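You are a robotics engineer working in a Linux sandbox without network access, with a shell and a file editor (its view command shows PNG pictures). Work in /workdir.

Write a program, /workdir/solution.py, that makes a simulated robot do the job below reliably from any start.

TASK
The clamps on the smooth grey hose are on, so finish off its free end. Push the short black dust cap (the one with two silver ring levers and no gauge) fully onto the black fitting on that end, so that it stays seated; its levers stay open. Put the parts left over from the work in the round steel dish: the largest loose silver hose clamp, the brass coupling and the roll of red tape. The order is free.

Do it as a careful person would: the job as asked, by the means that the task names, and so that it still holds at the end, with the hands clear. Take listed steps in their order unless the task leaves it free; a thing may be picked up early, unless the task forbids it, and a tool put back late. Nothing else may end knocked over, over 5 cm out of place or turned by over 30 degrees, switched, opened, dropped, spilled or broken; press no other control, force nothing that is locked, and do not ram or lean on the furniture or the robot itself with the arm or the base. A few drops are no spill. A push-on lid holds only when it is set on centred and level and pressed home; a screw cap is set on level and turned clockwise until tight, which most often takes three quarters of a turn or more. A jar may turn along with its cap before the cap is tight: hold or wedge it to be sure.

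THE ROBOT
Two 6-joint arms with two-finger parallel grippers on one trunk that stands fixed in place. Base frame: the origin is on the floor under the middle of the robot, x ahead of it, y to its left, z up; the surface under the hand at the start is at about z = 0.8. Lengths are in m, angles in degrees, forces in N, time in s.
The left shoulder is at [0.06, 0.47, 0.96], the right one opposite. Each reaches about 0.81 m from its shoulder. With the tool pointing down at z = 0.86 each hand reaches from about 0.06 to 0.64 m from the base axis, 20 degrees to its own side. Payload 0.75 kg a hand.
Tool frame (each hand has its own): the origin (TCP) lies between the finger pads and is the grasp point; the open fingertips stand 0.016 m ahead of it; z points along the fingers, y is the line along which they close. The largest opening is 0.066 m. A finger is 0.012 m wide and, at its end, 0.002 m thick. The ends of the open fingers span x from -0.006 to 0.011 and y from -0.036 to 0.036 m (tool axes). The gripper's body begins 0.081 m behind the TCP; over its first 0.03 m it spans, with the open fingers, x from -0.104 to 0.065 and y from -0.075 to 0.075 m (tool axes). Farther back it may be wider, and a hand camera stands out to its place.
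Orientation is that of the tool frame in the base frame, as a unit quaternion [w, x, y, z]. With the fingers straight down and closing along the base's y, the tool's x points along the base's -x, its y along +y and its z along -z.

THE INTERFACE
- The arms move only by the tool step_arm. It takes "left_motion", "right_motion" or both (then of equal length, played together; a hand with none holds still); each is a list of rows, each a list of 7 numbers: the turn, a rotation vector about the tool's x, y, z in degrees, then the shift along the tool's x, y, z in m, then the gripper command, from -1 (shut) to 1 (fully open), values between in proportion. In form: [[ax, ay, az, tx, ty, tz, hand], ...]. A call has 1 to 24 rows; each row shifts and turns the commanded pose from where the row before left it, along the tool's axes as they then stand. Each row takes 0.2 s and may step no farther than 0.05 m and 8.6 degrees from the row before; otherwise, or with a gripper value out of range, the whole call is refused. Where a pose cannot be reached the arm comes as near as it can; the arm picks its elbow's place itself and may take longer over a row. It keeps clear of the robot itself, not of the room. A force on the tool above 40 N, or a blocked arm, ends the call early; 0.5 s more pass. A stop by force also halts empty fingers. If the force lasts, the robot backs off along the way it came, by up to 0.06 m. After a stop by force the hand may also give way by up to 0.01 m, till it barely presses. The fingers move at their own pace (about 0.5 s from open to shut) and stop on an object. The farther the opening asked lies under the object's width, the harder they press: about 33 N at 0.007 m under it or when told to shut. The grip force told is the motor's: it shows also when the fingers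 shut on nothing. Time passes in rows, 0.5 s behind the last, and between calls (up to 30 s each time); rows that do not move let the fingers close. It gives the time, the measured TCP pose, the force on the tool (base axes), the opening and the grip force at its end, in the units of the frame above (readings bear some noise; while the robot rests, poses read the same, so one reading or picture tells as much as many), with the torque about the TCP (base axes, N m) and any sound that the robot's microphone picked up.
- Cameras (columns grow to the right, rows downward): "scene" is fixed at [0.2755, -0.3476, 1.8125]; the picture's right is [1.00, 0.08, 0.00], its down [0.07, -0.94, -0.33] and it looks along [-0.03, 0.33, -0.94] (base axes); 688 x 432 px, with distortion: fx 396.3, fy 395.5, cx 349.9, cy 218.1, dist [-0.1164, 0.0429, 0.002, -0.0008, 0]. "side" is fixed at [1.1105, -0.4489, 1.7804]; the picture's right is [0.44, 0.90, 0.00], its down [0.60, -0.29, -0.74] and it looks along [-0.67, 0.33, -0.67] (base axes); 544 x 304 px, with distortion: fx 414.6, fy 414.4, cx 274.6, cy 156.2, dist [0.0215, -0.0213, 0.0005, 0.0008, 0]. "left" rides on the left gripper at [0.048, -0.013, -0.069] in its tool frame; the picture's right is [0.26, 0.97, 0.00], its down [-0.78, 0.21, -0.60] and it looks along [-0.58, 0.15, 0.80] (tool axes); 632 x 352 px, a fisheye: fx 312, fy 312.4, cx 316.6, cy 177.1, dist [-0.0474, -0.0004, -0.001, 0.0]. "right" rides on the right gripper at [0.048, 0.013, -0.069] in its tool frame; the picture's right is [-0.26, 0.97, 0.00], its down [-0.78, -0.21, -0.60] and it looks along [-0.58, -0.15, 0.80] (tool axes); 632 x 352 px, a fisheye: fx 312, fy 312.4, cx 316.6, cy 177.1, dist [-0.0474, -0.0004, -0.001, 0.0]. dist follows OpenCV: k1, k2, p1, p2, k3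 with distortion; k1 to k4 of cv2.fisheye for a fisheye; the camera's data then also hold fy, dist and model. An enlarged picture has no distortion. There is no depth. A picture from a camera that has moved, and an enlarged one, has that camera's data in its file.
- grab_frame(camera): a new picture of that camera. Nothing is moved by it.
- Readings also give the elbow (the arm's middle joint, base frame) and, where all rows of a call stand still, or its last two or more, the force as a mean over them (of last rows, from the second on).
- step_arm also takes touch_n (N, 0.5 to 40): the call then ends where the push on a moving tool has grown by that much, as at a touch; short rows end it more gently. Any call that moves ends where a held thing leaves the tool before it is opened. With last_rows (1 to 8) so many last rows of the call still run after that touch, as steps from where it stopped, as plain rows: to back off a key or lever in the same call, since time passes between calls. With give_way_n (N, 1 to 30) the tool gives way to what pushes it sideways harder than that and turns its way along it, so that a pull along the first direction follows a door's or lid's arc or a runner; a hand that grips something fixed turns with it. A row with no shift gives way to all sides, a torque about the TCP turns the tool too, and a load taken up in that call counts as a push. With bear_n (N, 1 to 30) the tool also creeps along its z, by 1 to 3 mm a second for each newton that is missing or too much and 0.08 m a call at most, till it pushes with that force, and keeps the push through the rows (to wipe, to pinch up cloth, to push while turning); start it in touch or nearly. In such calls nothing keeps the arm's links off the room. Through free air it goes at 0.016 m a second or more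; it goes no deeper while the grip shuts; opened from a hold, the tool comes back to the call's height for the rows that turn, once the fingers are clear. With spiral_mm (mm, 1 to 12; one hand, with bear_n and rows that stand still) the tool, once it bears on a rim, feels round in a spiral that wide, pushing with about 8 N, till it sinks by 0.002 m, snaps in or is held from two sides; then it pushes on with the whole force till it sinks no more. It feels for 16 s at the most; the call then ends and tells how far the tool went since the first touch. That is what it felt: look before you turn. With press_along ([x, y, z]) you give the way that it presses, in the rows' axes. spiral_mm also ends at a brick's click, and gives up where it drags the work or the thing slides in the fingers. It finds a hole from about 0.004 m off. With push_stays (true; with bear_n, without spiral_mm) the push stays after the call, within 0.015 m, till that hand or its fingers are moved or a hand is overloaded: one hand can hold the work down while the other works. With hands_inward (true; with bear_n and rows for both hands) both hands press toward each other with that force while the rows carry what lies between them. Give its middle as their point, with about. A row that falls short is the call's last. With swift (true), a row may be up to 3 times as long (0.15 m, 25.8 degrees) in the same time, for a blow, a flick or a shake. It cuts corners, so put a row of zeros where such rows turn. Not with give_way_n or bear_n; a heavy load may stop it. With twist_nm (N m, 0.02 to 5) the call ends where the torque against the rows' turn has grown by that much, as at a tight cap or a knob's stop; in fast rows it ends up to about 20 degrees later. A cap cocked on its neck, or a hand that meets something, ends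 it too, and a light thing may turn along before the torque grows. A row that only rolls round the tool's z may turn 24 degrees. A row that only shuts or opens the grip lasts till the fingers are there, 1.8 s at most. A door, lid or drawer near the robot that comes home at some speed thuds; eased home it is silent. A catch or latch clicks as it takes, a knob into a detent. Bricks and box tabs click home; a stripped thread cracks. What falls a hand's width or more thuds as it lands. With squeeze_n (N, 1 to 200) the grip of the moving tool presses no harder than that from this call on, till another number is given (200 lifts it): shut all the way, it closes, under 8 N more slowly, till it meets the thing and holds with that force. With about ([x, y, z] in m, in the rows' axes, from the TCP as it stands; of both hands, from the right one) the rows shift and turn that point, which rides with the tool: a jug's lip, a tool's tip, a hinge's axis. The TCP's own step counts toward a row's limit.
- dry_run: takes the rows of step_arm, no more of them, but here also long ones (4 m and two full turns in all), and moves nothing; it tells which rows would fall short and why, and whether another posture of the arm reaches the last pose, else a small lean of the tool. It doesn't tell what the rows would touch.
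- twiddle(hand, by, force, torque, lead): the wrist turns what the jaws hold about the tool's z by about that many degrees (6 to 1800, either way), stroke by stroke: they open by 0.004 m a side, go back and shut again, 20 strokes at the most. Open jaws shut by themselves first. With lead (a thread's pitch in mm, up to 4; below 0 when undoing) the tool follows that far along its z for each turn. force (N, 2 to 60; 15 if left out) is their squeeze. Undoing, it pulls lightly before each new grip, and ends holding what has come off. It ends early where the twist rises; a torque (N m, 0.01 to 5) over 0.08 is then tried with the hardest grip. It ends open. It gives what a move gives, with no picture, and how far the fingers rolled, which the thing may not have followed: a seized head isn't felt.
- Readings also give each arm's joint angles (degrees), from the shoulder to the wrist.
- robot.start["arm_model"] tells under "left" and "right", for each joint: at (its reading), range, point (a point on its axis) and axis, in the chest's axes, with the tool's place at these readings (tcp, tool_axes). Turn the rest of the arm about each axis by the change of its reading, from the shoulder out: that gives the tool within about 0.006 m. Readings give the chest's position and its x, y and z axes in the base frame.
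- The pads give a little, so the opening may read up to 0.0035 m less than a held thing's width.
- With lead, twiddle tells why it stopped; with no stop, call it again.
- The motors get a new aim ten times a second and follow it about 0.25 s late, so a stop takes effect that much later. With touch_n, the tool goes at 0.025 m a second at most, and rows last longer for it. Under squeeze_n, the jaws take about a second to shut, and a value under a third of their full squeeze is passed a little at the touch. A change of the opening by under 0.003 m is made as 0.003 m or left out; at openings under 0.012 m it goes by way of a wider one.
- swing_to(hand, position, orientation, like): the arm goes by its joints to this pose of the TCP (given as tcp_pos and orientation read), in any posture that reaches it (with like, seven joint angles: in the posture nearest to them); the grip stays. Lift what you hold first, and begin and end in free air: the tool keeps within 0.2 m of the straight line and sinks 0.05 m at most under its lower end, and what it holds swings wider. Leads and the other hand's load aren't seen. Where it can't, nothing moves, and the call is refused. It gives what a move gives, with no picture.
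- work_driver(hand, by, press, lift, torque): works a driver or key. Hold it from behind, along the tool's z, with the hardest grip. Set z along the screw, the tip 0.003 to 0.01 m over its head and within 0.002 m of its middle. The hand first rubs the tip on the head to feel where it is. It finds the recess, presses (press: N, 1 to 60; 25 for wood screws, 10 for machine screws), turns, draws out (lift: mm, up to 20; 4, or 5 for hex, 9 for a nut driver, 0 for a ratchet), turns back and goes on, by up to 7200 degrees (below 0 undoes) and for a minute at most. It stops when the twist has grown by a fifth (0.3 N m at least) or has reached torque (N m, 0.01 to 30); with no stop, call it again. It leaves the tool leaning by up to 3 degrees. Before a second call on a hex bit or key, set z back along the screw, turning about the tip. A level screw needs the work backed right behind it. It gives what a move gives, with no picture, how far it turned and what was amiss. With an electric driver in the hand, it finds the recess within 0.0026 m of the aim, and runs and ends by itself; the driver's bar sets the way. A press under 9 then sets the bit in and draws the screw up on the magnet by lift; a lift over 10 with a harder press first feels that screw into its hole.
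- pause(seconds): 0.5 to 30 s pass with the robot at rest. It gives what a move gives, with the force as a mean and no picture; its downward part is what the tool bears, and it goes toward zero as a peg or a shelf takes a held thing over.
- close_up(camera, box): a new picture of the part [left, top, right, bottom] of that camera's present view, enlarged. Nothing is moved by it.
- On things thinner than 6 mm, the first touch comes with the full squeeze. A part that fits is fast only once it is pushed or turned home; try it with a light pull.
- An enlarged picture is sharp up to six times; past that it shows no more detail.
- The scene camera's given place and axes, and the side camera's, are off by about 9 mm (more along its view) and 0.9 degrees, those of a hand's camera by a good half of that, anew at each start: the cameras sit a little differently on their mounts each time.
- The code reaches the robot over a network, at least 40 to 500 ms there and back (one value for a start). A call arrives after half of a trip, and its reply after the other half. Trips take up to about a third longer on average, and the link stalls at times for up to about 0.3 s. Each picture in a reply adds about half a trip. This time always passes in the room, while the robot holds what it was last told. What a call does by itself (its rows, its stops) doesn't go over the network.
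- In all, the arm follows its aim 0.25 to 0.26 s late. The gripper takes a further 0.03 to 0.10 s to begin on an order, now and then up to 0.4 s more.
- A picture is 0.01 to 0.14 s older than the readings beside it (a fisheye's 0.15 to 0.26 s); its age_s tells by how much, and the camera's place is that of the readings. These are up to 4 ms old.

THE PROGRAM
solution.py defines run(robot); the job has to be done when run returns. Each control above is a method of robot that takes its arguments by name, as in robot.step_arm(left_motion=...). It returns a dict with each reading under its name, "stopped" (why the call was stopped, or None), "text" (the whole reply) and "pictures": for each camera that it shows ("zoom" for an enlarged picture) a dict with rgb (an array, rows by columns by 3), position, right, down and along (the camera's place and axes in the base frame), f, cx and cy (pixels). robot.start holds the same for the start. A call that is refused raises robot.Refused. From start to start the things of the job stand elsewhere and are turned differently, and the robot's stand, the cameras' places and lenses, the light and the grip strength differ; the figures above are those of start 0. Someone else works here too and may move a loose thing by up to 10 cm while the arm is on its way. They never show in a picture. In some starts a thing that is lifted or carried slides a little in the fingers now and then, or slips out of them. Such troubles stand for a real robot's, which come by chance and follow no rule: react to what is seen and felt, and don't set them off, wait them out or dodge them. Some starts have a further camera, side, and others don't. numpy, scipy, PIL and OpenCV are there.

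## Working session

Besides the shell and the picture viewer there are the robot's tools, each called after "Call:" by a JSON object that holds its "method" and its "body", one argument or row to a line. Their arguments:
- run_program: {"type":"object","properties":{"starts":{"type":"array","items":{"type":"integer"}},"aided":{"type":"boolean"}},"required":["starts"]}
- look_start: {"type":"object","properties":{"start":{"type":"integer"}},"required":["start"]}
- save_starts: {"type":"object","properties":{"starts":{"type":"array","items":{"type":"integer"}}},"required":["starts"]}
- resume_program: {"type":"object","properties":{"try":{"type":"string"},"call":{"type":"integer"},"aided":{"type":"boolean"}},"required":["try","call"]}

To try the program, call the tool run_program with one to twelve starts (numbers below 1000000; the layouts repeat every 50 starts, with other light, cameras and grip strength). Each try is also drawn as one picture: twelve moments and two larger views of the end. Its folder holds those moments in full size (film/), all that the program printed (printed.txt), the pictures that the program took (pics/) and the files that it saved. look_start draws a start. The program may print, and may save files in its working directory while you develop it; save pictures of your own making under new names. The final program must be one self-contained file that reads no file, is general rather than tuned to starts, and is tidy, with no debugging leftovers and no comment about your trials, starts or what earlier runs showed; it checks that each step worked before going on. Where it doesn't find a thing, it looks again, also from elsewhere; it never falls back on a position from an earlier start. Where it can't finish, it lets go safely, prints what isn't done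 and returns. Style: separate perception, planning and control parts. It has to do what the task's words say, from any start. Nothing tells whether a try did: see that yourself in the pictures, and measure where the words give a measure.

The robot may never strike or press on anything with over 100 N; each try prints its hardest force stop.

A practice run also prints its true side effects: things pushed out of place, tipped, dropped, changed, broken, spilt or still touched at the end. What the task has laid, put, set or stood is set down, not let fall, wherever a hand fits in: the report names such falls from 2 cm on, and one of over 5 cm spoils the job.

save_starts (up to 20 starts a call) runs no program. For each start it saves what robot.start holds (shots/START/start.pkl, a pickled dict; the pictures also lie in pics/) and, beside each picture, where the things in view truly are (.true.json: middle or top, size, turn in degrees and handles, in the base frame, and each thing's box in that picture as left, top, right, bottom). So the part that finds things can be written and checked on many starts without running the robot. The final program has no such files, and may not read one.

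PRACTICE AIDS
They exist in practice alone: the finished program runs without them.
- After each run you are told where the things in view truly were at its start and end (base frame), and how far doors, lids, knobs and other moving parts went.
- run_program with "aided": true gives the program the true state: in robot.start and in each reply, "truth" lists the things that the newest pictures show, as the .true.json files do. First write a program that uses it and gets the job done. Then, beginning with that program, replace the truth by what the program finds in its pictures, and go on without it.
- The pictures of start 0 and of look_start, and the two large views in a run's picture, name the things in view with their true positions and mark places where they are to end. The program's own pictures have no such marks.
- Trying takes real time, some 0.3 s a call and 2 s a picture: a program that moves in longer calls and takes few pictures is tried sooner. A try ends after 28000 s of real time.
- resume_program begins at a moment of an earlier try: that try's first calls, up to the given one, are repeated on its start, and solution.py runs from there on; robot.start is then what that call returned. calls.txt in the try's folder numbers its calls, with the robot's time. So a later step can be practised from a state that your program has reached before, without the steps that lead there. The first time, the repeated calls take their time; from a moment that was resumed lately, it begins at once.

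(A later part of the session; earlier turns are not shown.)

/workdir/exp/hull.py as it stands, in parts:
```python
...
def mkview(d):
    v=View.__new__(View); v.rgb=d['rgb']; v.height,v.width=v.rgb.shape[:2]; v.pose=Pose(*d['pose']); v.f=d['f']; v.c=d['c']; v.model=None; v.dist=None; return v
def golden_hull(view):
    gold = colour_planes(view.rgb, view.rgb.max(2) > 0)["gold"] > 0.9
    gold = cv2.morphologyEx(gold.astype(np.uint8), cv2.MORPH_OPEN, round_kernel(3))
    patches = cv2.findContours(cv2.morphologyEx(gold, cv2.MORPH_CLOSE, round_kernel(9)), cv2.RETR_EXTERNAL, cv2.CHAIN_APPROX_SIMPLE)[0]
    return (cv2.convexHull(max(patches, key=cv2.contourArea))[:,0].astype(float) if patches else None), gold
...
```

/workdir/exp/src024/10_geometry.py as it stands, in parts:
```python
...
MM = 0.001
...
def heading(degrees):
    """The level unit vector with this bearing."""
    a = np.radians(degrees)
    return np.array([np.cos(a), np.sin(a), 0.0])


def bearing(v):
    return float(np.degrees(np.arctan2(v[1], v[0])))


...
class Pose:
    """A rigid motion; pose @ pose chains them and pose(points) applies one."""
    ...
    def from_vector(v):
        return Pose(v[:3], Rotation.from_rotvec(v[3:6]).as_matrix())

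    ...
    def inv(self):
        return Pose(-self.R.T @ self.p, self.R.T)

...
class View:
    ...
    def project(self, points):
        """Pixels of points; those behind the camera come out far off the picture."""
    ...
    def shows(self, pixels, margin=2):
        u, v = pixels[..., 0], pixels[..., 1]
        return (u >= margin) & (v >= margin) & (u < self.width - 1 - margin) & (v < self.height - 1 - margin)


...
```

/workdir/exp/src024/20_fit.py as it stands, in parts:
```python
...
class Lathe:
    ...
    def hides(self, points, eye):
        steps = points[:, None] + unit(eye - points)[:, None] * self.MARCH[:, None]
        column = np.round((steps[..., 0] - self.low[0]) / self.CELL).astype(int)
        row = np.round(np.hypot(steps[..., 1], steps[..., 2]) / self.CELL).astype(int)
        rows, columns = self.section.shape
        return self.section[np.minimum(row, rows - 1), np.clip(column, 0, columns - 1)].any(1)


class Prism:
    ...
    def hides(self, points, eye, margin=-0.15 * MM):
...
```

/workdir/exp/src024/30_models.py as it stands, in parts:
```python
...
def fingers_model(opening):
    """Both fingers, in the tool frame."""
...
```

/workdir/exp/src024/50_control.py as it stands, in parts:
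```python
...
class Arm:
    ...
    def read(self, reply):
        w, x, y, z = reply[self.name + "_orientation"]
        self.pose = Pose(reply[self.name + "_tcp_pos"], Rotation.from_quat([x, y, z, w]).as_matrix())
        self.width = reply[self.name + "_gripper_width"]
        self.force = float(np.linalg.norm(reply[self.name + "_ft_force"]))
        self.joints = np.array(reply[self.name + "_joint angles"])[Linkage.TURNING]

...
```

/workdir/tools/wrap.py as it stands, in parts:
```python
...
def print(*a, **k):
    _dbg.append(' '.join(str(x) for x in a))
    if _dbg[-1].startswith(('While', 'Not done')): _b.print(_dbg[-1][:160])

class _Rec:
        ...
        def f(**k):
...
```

View /workdir/v/a.png

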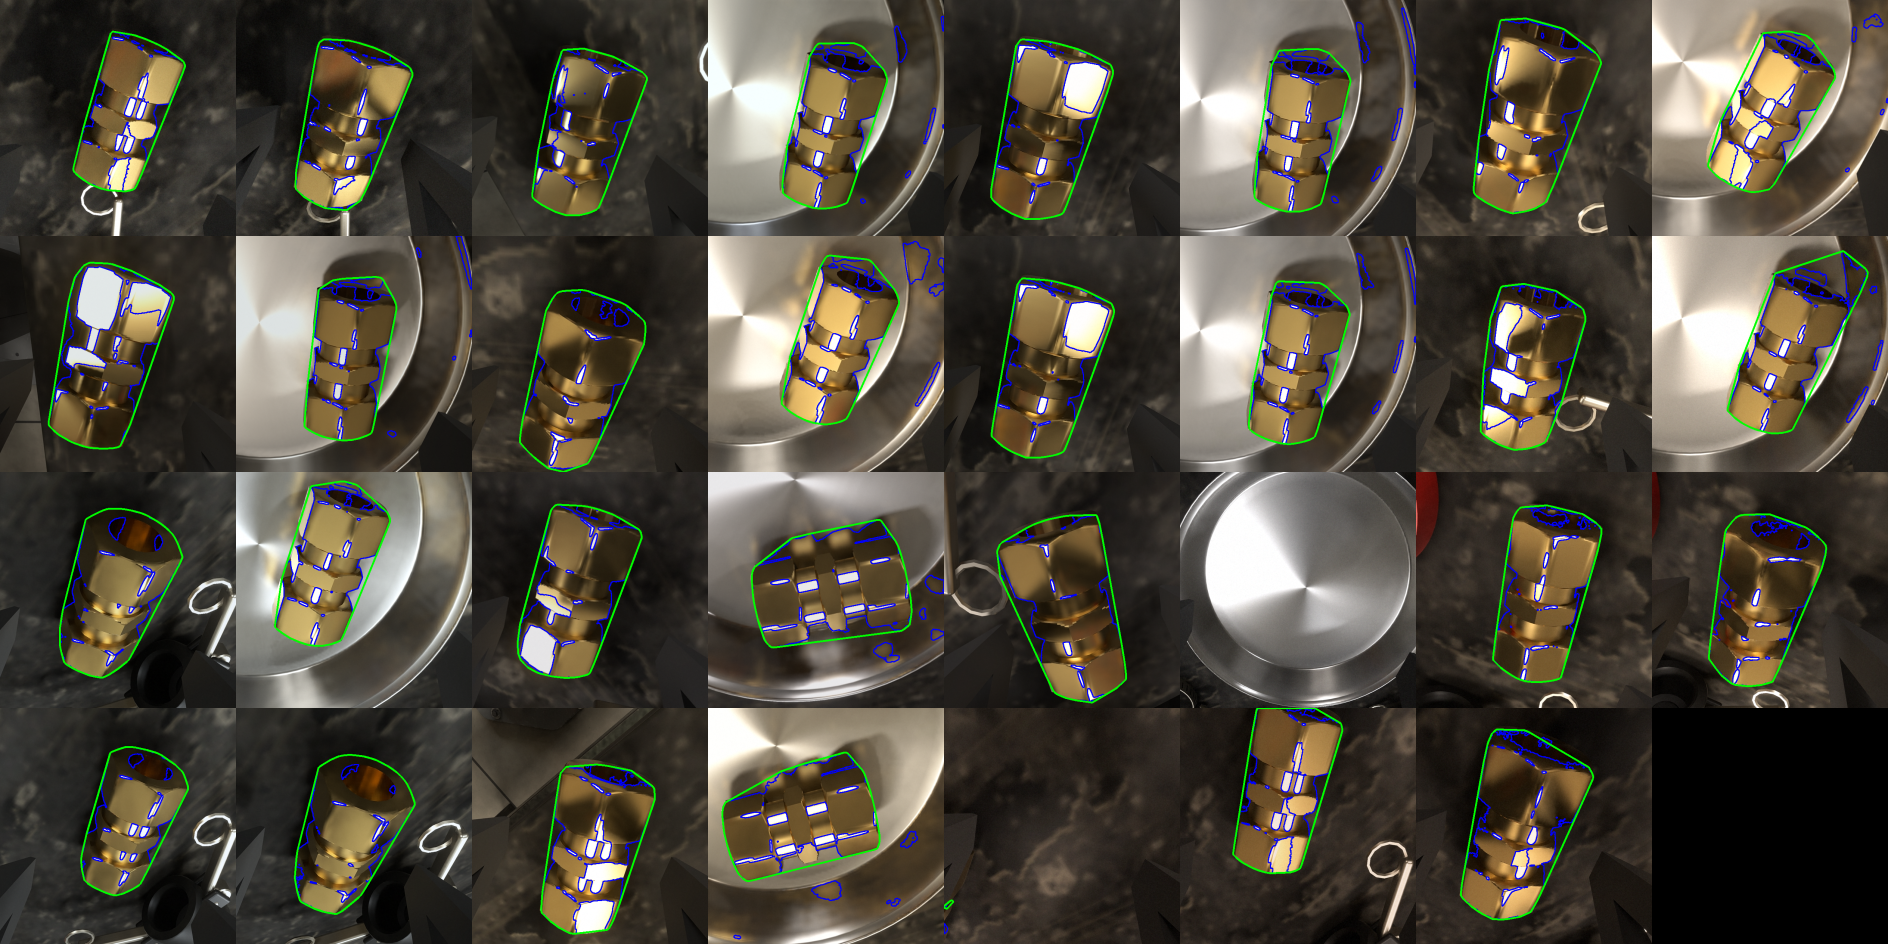

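```bash
cd /workdir && cat > exp/hull2.py <<'E'
exec(open('/workdir/exp/hull.py').read().split("if __name__")[0])
WAYS=np.array([heading(a)[:2] for a in range(0,360,10)])
def corners(L=25.5,R=15.6,c=1.5,r=13.2):
    pts=[(s*(L-c),R*np.cos(a),13.5+R*np.sin(a)) for s in (1,-1) for a in np.radians(np.arange(0,360,60))]
    pts+=[(s*L,r*np.cos(a),13.5+r*np.sin(a)) for s in (1,-1) for a in np.radians(np.arange(0,360,30))]
    return np.array(pts)*MM
def fit_hull(pts,view,hull,guess,scales,others):
    extent=(hull@WAYS.T).max(0); mmpx=view.f[0]/np.linalg.norm(guess.p-view.pose.p)*MM
    def misses(v): return ((view.project((guess@Pose.from_vector(v*scales))(pts))@WAYS.T).max(0)-extent)/mmpx
    v=np.zeros(6)
    for noise in (6,2,0.7):
        P=(guess@Pose.from_vector(v*scales))(pts); px=view.project(P); ok=view.shows(px)
        for part,where in others:
            inward=(where@part.pose).inv(); ok&=~part.hides(inward(P),inward(view.pose.p))
        use=ok[(px@WAYS.T).argmax(0)]
        v=least_squares(lambda v:np.r_[np.arcsinh(misses(v)[use]/noise)*0.6,v],v).x
    m=misses(v)[use]
    return guess@Pose.from_vector(v*scales), float(np.sum(np.exp(-(m/1.5)**2))/max(len(m),18)), m
def evalall(pts,show=False,sel=None):
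    res=[];ims=[]
    for i,d in enumerate(D):
        if sel is not None and i not in sel: continue
        v=mkview(d)
        if 'hull' not in d: d['hull']=golden_hull(v)[0]
        if d['hull'] is None: continue
        g=Pose(*d['guess']); oth=[(p,Pose(*d['hand'])) for p in fingers_model(d['w'])]
        pose,score,m=fit_hull(pts,v,d['hull'],g,d['spreads'],oth); res.append((i,score,np.sqrt(np.mean(m**2)) if len(m) else 9))
        if show:
            print(i,d['run'][2:],d['n'],'sp%.0f'%(d['spreads'][0]*1000),'%.2f rms%.1f'%res[-1][1:],np.round(pose.p,4),'yaw%.0f p%.0f'%(bearing(pose.R[:,0]),np.degrees(np.arcsin(pose.R[2,0]))),'| old %.2f'%d['old'][2],np.round((d['old'][0]-pose.p)*1000))
    return res
if __name__=='__main__':
    bench=[i for i,d in enumerate(D) if d['guess'][0][2]<0.811 and d['spreads'][0]>0.0075 and d['spreads'][0]<0.0085]
    t=time.time()
    for L,R,c,r in [(25.5,15.6,1.5,13.2),(25,15.6,1.5,13.2),(26,15.6,1.5,13.2),(26.5,15.6,1.5,13.2),(27,15.6,1.5,13.2),(26,15.2,1.5,13.2),(26,15.6,1.5,12.5),(26,15.6,1.0,13.2),(26,15.6,2.2,13.2)]:
        res=evalall(corners(L,R,c,r),sel=bench); print(L,R,c,r,len(res),np.round(np.mean(res,0)[1:],3))
    print(time.time()-t)
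E
python3 exp/hull2.py
```

```text
25.5 15.6 1.5 13.2 16 [0.806 0.891]
25 15.6 1.5 13.2 16 [0.79  0.997]
26 15.6 1.5 13.2 16 [0.822 0.799]
26.5 15.6 1.5 13.2 16 [0.84  0.723]
27 15.6 1.5 13.2 16 [0.857 0.66 ]
26 15.2 1.5 13.2 16 [0.864 0.65 ]
26 15.6 1.5 12.5 16 [0.8   0.889]
26 15.6 1.0 13.2 16 [0.801 0.841]
26 15.6 2.2 13.2 16 [0.844 0.742]
2.8250296115875244
```

```bash
cd /workdir && grep -h -A12 '"brass coupling"' shots/0/pics/*scene*.true.json 2>/dev/null | tr -d ' \n' | cut -c1-300; echo; cat > exp/hull3.py <<'E'
exec(open('/workdir/exp/hull2.py').read().split("if __name__")[0])
from scipy.optimize import minimize
bench=[i for i,d in enumerate(D) if d['guess'][0][2]<0.811 and d['spreads'][0]>0.0075 and d['spreads'][0]<0.0085]
f=lambda x: np.mean(evalall(corners(x[0],15.6,x[1],x[2]),sel=bench),0)[2]
r=minimize(f,[27,2,13.2],method='Nelder-Mead',options=dict(maxfev=70,initial_simplex=[[27,2,13.2],[28,2,13.2],[27,3,13.2],[27,2,13.9]]))
print(r.x,r.fun)
evalall(corners(r.x[0],15.6,*r.x[1:]),show=True)
E
python3 exp/hull3.py
```

```text
{"time_s":0.0,"things":[{"name":"widehoseclamp","centre":[0.384,0.067,0.805],"size":[0.05,0.044,0.011],"yaw":178.0,"tilt":0,"foot_top_z":[0.8,0.811],"box":[390,200,410,215]},{"name":"steelpartsdish","centre":[0.299,0.204,0.821],"size":[0.15,0.146,0.042],"yaw":78.0,"tilt":0,"foot_top_z":[0.8,0.842],"
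Traceback (most recent call last):
  File "/workdir/exp/hull3.py", line 1, in <module>
    exec(open('/workdir/exp/hull2.py').read().split("if __name__")[0])
    ~~~~^^^^^^^^^^^^^^^^^^^^^^^^^^^^^^^^^^^^^^^^^^^^^^^^^^^^^^^^^^^^^^
  File "<string>", line 1
    exec(open('/workdir/exp/hull.py').read().split("
                                                   ^
SyntaxError: unterminated string literal (detected at line 1)
```

```bash
cd /workdir && python3 - <<'E'
import json,glob
for s in (0,1,2):
    d=json.load(open(glob.glob('shots/%d/pics/*scene*.true.json'%s)[0]))
    print([t for t in d['things'] if 'brass' in t['name']])
E
sed -i "1s/.*/exec(open('\/workdir\/exp\/hull2.py').read().rsplit('if __name__',1)[0])/" exp/hull3.py; python3 exp/hull3.py
```

```text
[{'name': 'brass coupling', 'centre': [0.259, -0.003, 0.814], 'size': [0.052, 0.031, 0.027], 'yaw': -8.0, 'tilt': 0, 'foot_top_z': [0.8, 0.827], 'box': [341, 220, 363, 235]}]
[{'name': 'brass coupling', 'centre': [0.273, 0.064, 0.814], 'size': [0.052, 0.031, 0.027], 'yaw': -123.0, 'tilt': 0, 'foot_top_z': [0.8, 0.827], 'box': [363, 217, 384, 228]}]
[{'name': 'brass coupling', 'centre': [0.286, 0.053, 0.814], 'size': [0.052, 0.031, 0.027], 'yaw': -165.0, 'tilt': 0, 'foot_top_z': [0.8, 0.827], 'box': [326, 191, 337, 212]}]
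[26.79122253  9.69609648 14.96937807] 0.4530329364996475
0 1_start7 11 sp8 0.94 rms0.4 [0.3061 0.0029 0.7908] yaw116 p1 | old 0.55 [-0.  1. -2.]
1 1_start7 14 sp3 0.91 rms0.5 [0.3071 0.0032 0.7946] yaw116 p-1 | old 0.54 [ 1. -1.  1.]
2 1_start7 19 sp3 0.94 rms0.4 [0.3075 0.0031 0.7968] yaw116 p0 | old 0.58 [-1.  2.  1.]
3 2_start1 11 sp8 0.79 rms1.1 [0.275  0.0613 0.7883] yaw58 p4 | old 0.41 [1. 3. 9.]
4 2_start1 17 sp3 0.94 rms0.4 [0.276  0.0599 0.7926] yaw56 p4 | old 0.50 [1. 1. 1.]
5 2_start1 20 sp3 0.94 rms0.4 [0.2757 0.0595 0.7934] yaw56 p4 | old 0.54 [1. 1. 1.]
6 2_start1 38 sp6 0.71 rms1.2 [0.3719 0.3072 0.8095] yaw153 p2 | old 0.48 [ 3. -2.  0.]
7 2_start20 11 sp8 0.95 rms0.4 [0.3421 0.0306 0.7908] yaw88 p0 | old 0.60 [ 1.  2. -2.]
8 2_start20 14 sp3 0.93 rms0.4 [0.3401 0.0321 0.7936] yaw88 p2 | old 0.63 [0. 2. 1.]
9 2_start20 19 sp3 0.93 rms0.4 [0.3405 0.032  0.7955] yaw88 p2 | old 0.59 [0. 1. 2.]
10 2_start20 39 sp6 0.71 rms1.2 [0.4514 0.2098 0.8113] yaw153 p1 | old 0.46 [ 3. -2. -0.]
11 2_start23 11 sp8 0.93 rms0.4 [0.3568 0.1178 0.7927] yaw58 p1 | old 0.48 [0. 2. 5.]
12 2_start23 17 sp3 0.91 rms0.5 [0.3567 0.1199 0.7962] yaw58 p1 | old 0.50 [1. 2. 4.]
13 2_start23 20 sp3 0.92 rms0.4 [0.3569 0.1203 0.7974] yaw58 p1 | old 0.56 [2. 1. 3.]
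14 2_start23 36 sp6 0.83 rms0.8 [0.4233 0.3709 0.8079] yaw154 p5 | old 0.56 [-2. -1.  7.]
15 2_start6 11 sp8 0.94 rms0.4 [ 0.2571 -0.02    0.7914] yaw74 p2 | old 0.54 [0. 3. 1.]
16 2_start6 14 sp3 0.84 rms0.7 [ 0.2549 -0.0157  0.7944] yaw74 p8 | old 0.52 [0. 2. 2.]
17 2_start6 19 sp3 0.89 rms0.5 [ 0.2556 -0.0156  0.7962] yaw74 p10 | old 0.53 [0. 1. 2.]
18 2_start6 35 sp6 0.70 rms1.3 [0.377  0.2539 0.8103] yaw151 p1 | old 0.30 [-2. -1.  5.]
19 3_start12 11 sp8 0.92 rms0.5 [0.3729 0.0844 0.7914] yaw166 p2 | old 0.56 [-1. -0. -3.]
20 3_start12 16 sp3 0.90 rms0.5 [0.3753 0.085  0.7956] yaw167 p3 | old 0.58 [-2.  0.  0.]
21 3_start12 19 sp3 0.92 rms0.4 [0.3748 0.0862 0.7951] yaw167 p3 | old 0.59 [-2.  0.  2.]
22 3_start12 38 sp6 0.73 rms1.3 [0.4505 0.2861 0.8099] yaw152 p3 | old 0.46 [ 2. -1.  1.]
23 3_start20 11 sp8 0.95 rms0.4 [0.3421 0.0308 0.7906] yaw88 p0 | old 0.59 [ 1.  2. -1.]
24 3_start20 14 sp3 0.92 rms0.4 [0.3404 0.032  0.7936] yaw88 p2 | old 0.62 [0. 2. 1.]
25 3_start20 20 sp3 0.93 rms0.4 [0.3404 0.032  0.7952] yaw88 p2 | old 0.58 [0. 1. 2.]
26 3_start20 40 sp6 0.73 rms1.1 [0.4513 0.2084 0.811 ] yaw151 p1 | old 0.39 [ 3. -1. -1.]
27 3_start28 11 sp8 0.93 rms0.4 [0.3152 0.043  0.7908] yaw46 p1 | old 0.37 [ 2.  2. 10.]
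28 3_start28 14 sp3 0.89 rms0.5 [0.3135 0.0416 0.7944] yaw46 p2 | old 0.42 [2. 2. 5.]
29 3_start28 16 sp3 0.93 rms0.4 [0.3119 0.0413 0.796 ] yaw43 p3 | old 0.63 [2. 1. 1.]
30 3_start28 34 sp6 0.54 rms4.1 [0.3976 0.2832 0.8162] yaw140 p1 | old 0.56 [ 0. -2.  2.]
31 3_start34 11 sp8 0.92 rms0.4 [ 0.3413 -0.0523  0.7942] yaw121 p3 | old 0.53 [-2.  3.  7.]
32 3_start34 17 sp3 0.90 rms0.5 [ 0.3429 -0.049   0.7957] yaw121 p2 | old 0.45 [-4.  3.  7.]
33 3_start34 19 sp3 0.90 rms0.5 [ 0.3433 -0.0483  0.7969] yaw121 p2 | old 0.43 [-2.  2.  3.]
34 3_start34 37 sp6 0.84 rms0.7 [0.4306 0.2021 0.8119] yaw145 p10 | old 0.44 [-1. -1.  5.]
35 4_start10 11 sp8 0.90 rms0.5 [0.392  0.06   0.7887] yaw40 p-0 | old 0.42 [1. 3. 6.]
36 4_start10 13 sp3 0.91 rms0.5 [0.3912 0.0651 0.7924] yaw40 p0 | old 0.46 [2. 2. 4.]
37 4_start10 19 sp3 0.92 rms0.5 [0.3927 0.0663 0.7935] yaw40 p0 | old 0.42 [1. 1. 4.]
38 4_start10 39 sp6 0.59 rms2.2 [0.4641 0.2861 0.8115] yaw93 p0 | old 0.33 [-0. -0.  5.]
39 4_start24 16 sp8 0.95 rms0.4 [ 0.2926 -0.0433  0.7891] yaw152 p-0 | old 0.59 [ 1.  0. -5.]
40 4_start24 22 sp3 0.87 rms0.8 [ 0.2946 -0.0427  0.7935] yaw152 p2 | old 0.37 [  0.   0. -10.]
41 4_start24 27 sp3 0.87 rms1.0 [ 0.2953 -0.0431  0.7942] yaw152 p2 | old 0.34 [ -1.  -1. -11.]
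44 4_start25 11 sp8 0.91 rms0.5 [ 0.3348 -0.0512  0.7953] yaw3 p-1 | old 0.52 [-0. -2. -4.]
45 4_start25 14 sp3 0.90 rms0.5 [ 0.3367 -0.0503  0.7978] yaw4 p2 | old 0.55 [-2. -1.  1.]
46 4_start25 20 sp3 0.91 rms0.5 [ 0.3355 -0.0503  0.7999] yaw4 p1 | old 0.54 [-2. -1.  1.]
47 4_start25 37 sp6 0.60 rms2.5 [0.3953 0.1622 0.8203] yaw-99 p-3 | old 0.45 [ 3. -4. -4.]
48 4_start34 11 sp8 0.92 rms0.4 [ 0.3407 -0.0523  0.7931] yaw120 p2 | old 0.52 [-2.  3.  7.]
49 4_start34 16 sp3 0.91 rms0.5 [ 0.3426 -0.0485  0.7941] yaw120 p2 | old 0.45 [-4.  2.  7.]
50 4_start34 19 sp3 0.92 rms0.5 [ 0.3434 -0.0472  0.7957] yaw121 p2 | old 0.43 [-2.  2.  3.]
51 4_start8 11 sp8 0.94 rms0.4 [0.2979 0.09   0.7904] yaw128 p2 | old 0.50 [-3. -0.  7.]
52 4_start8 17 sp3 0.90 rms0.5 [0.3011 0.088  0.7985] yaw129 p-2 | old 0.55 [-1.  1.  2.]
53 4_start8 20 sp3 0.91 rms0.5 [0.3014 0.0894 0.7982] yaw129 p-2 | old 0.57 [-1.  2.  3.]
54 4_start8 39 sp6 0.70 rms1.6 [0.4197 0.2196 0.8091] yaw85 p-1 | old 0.51 [-1.  0.  7.]
55 4_start9 11 sp8 0.94 rms0.4 [0.2863 0.0183 0.7819] yaw129 p1 | old 0.55 [ 2. -2. -3.]
56 4_start9 17 sp3 0.06 rms41.9 [0.2845 0.0065 0.7798] yaw123 p2 | old 0.00 [ 3. 10. -1.]
57 4_start9 18 sp6 0.14 rms38.0 [ 0.2824 -0.0111  0.7809] yaw115 p3 | old 0.00 [ 5. 28. -2.]
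58 4_start9 29 sp8 0.95 rms0.3 [ 0.2901 -0.0427  0.7844] yaw120 p-1 | old 0.69 [-3.  1.  5.]
59 4_start9 35 sp3 0.93 rms0.4 [ 0.28   -0.0418  0.7881] yaw120 p1 | old 0.55 [-1.  2.  3.]
60 4_start9 38 sp3 0.87 rms0.6 [ 0.2786 -0.042   0.7892] yaw119 p1 | old 0.58 [-1.  2.  4.]
61 4_start9 57 sp6 0.86 rms0.8 [0.4228 0.2174 0.809 ] yaw103 p1 | old 0.40 [-0.  0.  5.]
```

```bash
cd /workdir && cat > exp/hull3.py <<'E'
exec(open('/workdir/exp/hull2.py').read().rsplit('if __name__',1)[0])
from scipy.optimize import minimize
def corners(L=26,R=15.6,c=1.5,r=13.2,ph=0,ph2=None):
    pts=[(s*(L-c),R*np.cos(a),13.5+R*np.sin(a)) for s in (1,-1) for a in np.radians(np.arange(0,360,60)+ph)]
    pts+=[(s*L,r*np.cos(a),13.5+r*np.sin(a)) for s in (1,-1) for a in np.radians(np.arange(0,360,30))]
    return np.array(pts)*MM
bench=[i for i,d in enumerate(D) if d['guess'][0][2]<0.811 and d['spreads'][0]<0.0085 and i not in (40,41,56,57)][::2]
if __name__=='__main__':
  for ph in (0,30):
    f=lambda x: np.mean(evalall(corners(26,x[0],x[1],x[2],ph),sel=bench),0)[2]
    r=minimize(f,[15,2,13.2],method='Nelder-Mead',options=dict(maxfev=70,initial_simplex=[[15,2,13.2],[15.6,2,13.2],[15,3,13.2],[15,2,13.9]]))
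    print(ph,r.x,r.fun)
E
python3 exp/hull3.py; grep -h -B3 "close_on: L.* w\(1[23]\|4[23]\)" runs/02[34]*/dbg.txt | grep fit | sed 's/.*at \[\(.*\)\] yaw.*/\1/' | awk '{printf "%s ", $3; if (NR%3==0) printf "| "}'
```

```text
0 [14.85300232  2.41701931 14.57387227] 0.43930254964254856
30 [15.28344452  0.73519676 13.89954167] 0.2929183739519558
0.802 0.803 0.802 | 0.799 0.799 0.801 | 0.799 0.799 0.799 | 0.8 0.8 0.8 | 0.802 0.804 0.803 | 0.81 0.81 0.809 | 0.798 0.799 0.799 | 0.806 0.805 0.805 | 0.797 0.798 0.796 | 0.803 0.802 0.802 | 0.804 0.805 0.805 | 0.803 0.804 0.804 | 0.81 0.81 0.808 | 0.801 0.803 0.803 | 0.802 0.806 0.805 | 0.799 0.799 0.798 | 0.791 0.794 0.792 | 
```

```bash
cd /workdir && cat > exp/hull4.py <<'E'
exec(open('/workdir/exp/hull3.py').read().rsplit('if __name__',1)[0])
for a in ((26,15.3,0.8,13.8,30),(26,15.6,1.2,13.5,30),(26,15.3,0,0,30),(25.7,15.2,0,0,30)):
    print(a,np.mean(evalall(corners(*a),sel=bench),0)[1:])
evalall(corners(25.7,15.2,0,0,30),show=True)
E
python3 exp/hull4.py | awk 'NR<=4 {print} NR>4 {printf "%s %s %s %s %s |", $1,$4,$5,$6,$(NF>14?10:9); if (NR%4==0) print ""}' | sed 's/  */ /g' | cut -c1-220; python3 exp/hull4.py | tail -n +5 | sed 's/\[ */[/; s/  */ /g' | awk '{printf "%s:%s ", $4, $9} END {print ""}'
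```

```text
(26, 15.3, 0.8, 13.8, 30) [0.96110737 0.29567755]
(26, 15.6, 1.2, 13.5, 30) [0.95055746 0.341796 ]
(26, 15.3, 0, 0, 30) [0.92117026 0.45679621]
(25.7, 15.2, 0, 0, 30) [0.92199869 0.45393179]
0 sp8 0.96 rms0.3 yaw116 |1 sp3 0.85 rms0.8 yaw116 |2 sp3 0.89 rms0.6 yaw116 |3 sp8 0.76 rms1.6 ] |
4 sp3 0.93 rms0.4 yaw57 |5 sp3 0.93 rms0.4 yaw57 |6 sp6 0.77 rms1.1 ] |7 sp8 0.94 rms0.4 yaw88 |
8 sp3 0.91 rms0.5 yaw88 |9 sp3 0.95 rms0.4 yaw88 |10 sp6 0.78 rms1.0 yaw153 |11 sp8 0.96 rms0.3 yaw58 |
12 sp3 0.95 rms0.4 yaw58 |13 sp3 0.95 rms0.3 yaw58 |14 sp6 0.86 rms0.9 ] |15 sp8 0.93 rms0.5 0.7969] |
16 sp3 0.91 rms0.5 0.7988] |17 sp3 0.89 rms0.5 0.7993] |18 sp6 0.80 rms1.1 yaw151 |19 sp8 0.95 rms0.4 yaw167 |
20 sp3 0.89 rms0.6 yaw167 |21 sp3 0.93 rms0.4 yaw167 |22 sp6 0.77 rms1.0 yaw152 |23 sp8 0.94 rms0.4 yaw88 |
24 sp3 0.91 rms0.5 yaw88 |25 sp3 0.95 rms0.3 yaw88 |26 sp6 0.80 rms0.9 ] |27 sp8 0.94 rms0.4 yaw46 |
28 sp3 0.90 rms0.6 yaw46 |29 sp3 0.94 rms0.4 yaw43 |30 sp6 0.59 rms5.6 yaw140 |31 sp8 0.97 rms0.3 0.7964] |
32 sp3 0.94 rms0.4 0.7969] |33 sp3 0.92 rms0.5 0.7976] |34 sp6 0.86 rms0.6 yaw143 |35 sp8 0.88 rms0.7 yaw40 |
36 sp3 0.87 rms0.6 yaw40 |37 sp3 0.89 rms0.6 yaw41 |38 sp6 0.69 rms2.1 yaw92 |39 sp8 0.97 rms0.3 0.7946] |
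40 sp3 0.86 rms0.7 0.7966] |41 sp3 0.82 rms0.9 0.797 |44 sp8 0.96 rms0.3 0.8003] |45 sp3 0.90 rms0.5 0.8009] |
46 sp3 0.93 rms0.4 0.8025] |47 sp6 0.56 rms2.7 yaw-100 |48 sp8 0.97 rms0.3 0.7954] |49 sp3 0.93 rms0.4 0.7954] |
50 sp3 0.92 rms0.4 0.7964] |51 sp8 0.93 rms0.4 yaw128 |52 sp3 0.83 rms0.8 yaw129 |53 sp3 0.84 rms0.8 yaw130 |
54 sp6 0.79 rms1.3 yaw86 |55 sp8 0.96 rms0.3 yaw129 |56 sp3 0.13 rms39.0 ] |57 sp6 0.08 rms38.3 0.7805] |
58 sp8 0.95 rms0.3 0.7905] |59 sp3 0.86 rms0.7 0.7907] |60 sp3 0.88 rms0.6 0.7912] |61 sp6 0.86 rms0.7 yaw103 |
sp8:0.7961] sp3:0.7975] sp3:0.7994] sp8:0.794 sp3:0.7959] sp3:0.7961] sp6:0.812 sp8:0.7964] sp3:0.7972] sp3:0.7978] sp6:0.8139] sp8:0.7972] sp3:0.7986] sp3:0.7993] sp6:0.811 sp8:0.7969] sp3:0.7988] sp3:0.7993] sp6:0.8137] sp8:0.7964] sp3:0.7985] sp3:0.7979] sp6:0.8123] sp8:0.7962] sp3:0.7972] sp3:0.7975] sp6:0.814 sp8:0.7962] sp3:0.7978] sp3:0.7987] sp6:0.8163] sp8:0.7964] sp3:0.7969] sp3:0.7976] sp6:0.8145] sp8:0.7942] sp3:0.7957] sp3:0.7957] sp6:0.8146] sp8:0.7946] sp3:0.7966] sp3:0.797 sp8:0.8003] sp3:0.8009] sp3:0.8025] sp6:0.8197] sp8:0.7954] sp3:0.7954] sp3:0.7964] sp8:0.7955] sp3:0.8016] sp3:0.8008] sp6:0.8126] sp8:0.7884] sp3:0.782 sp6:0.7805] sp8:0.7905] sp3:0.7907] sp3:0.7912] sp6:0.8111] 
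```

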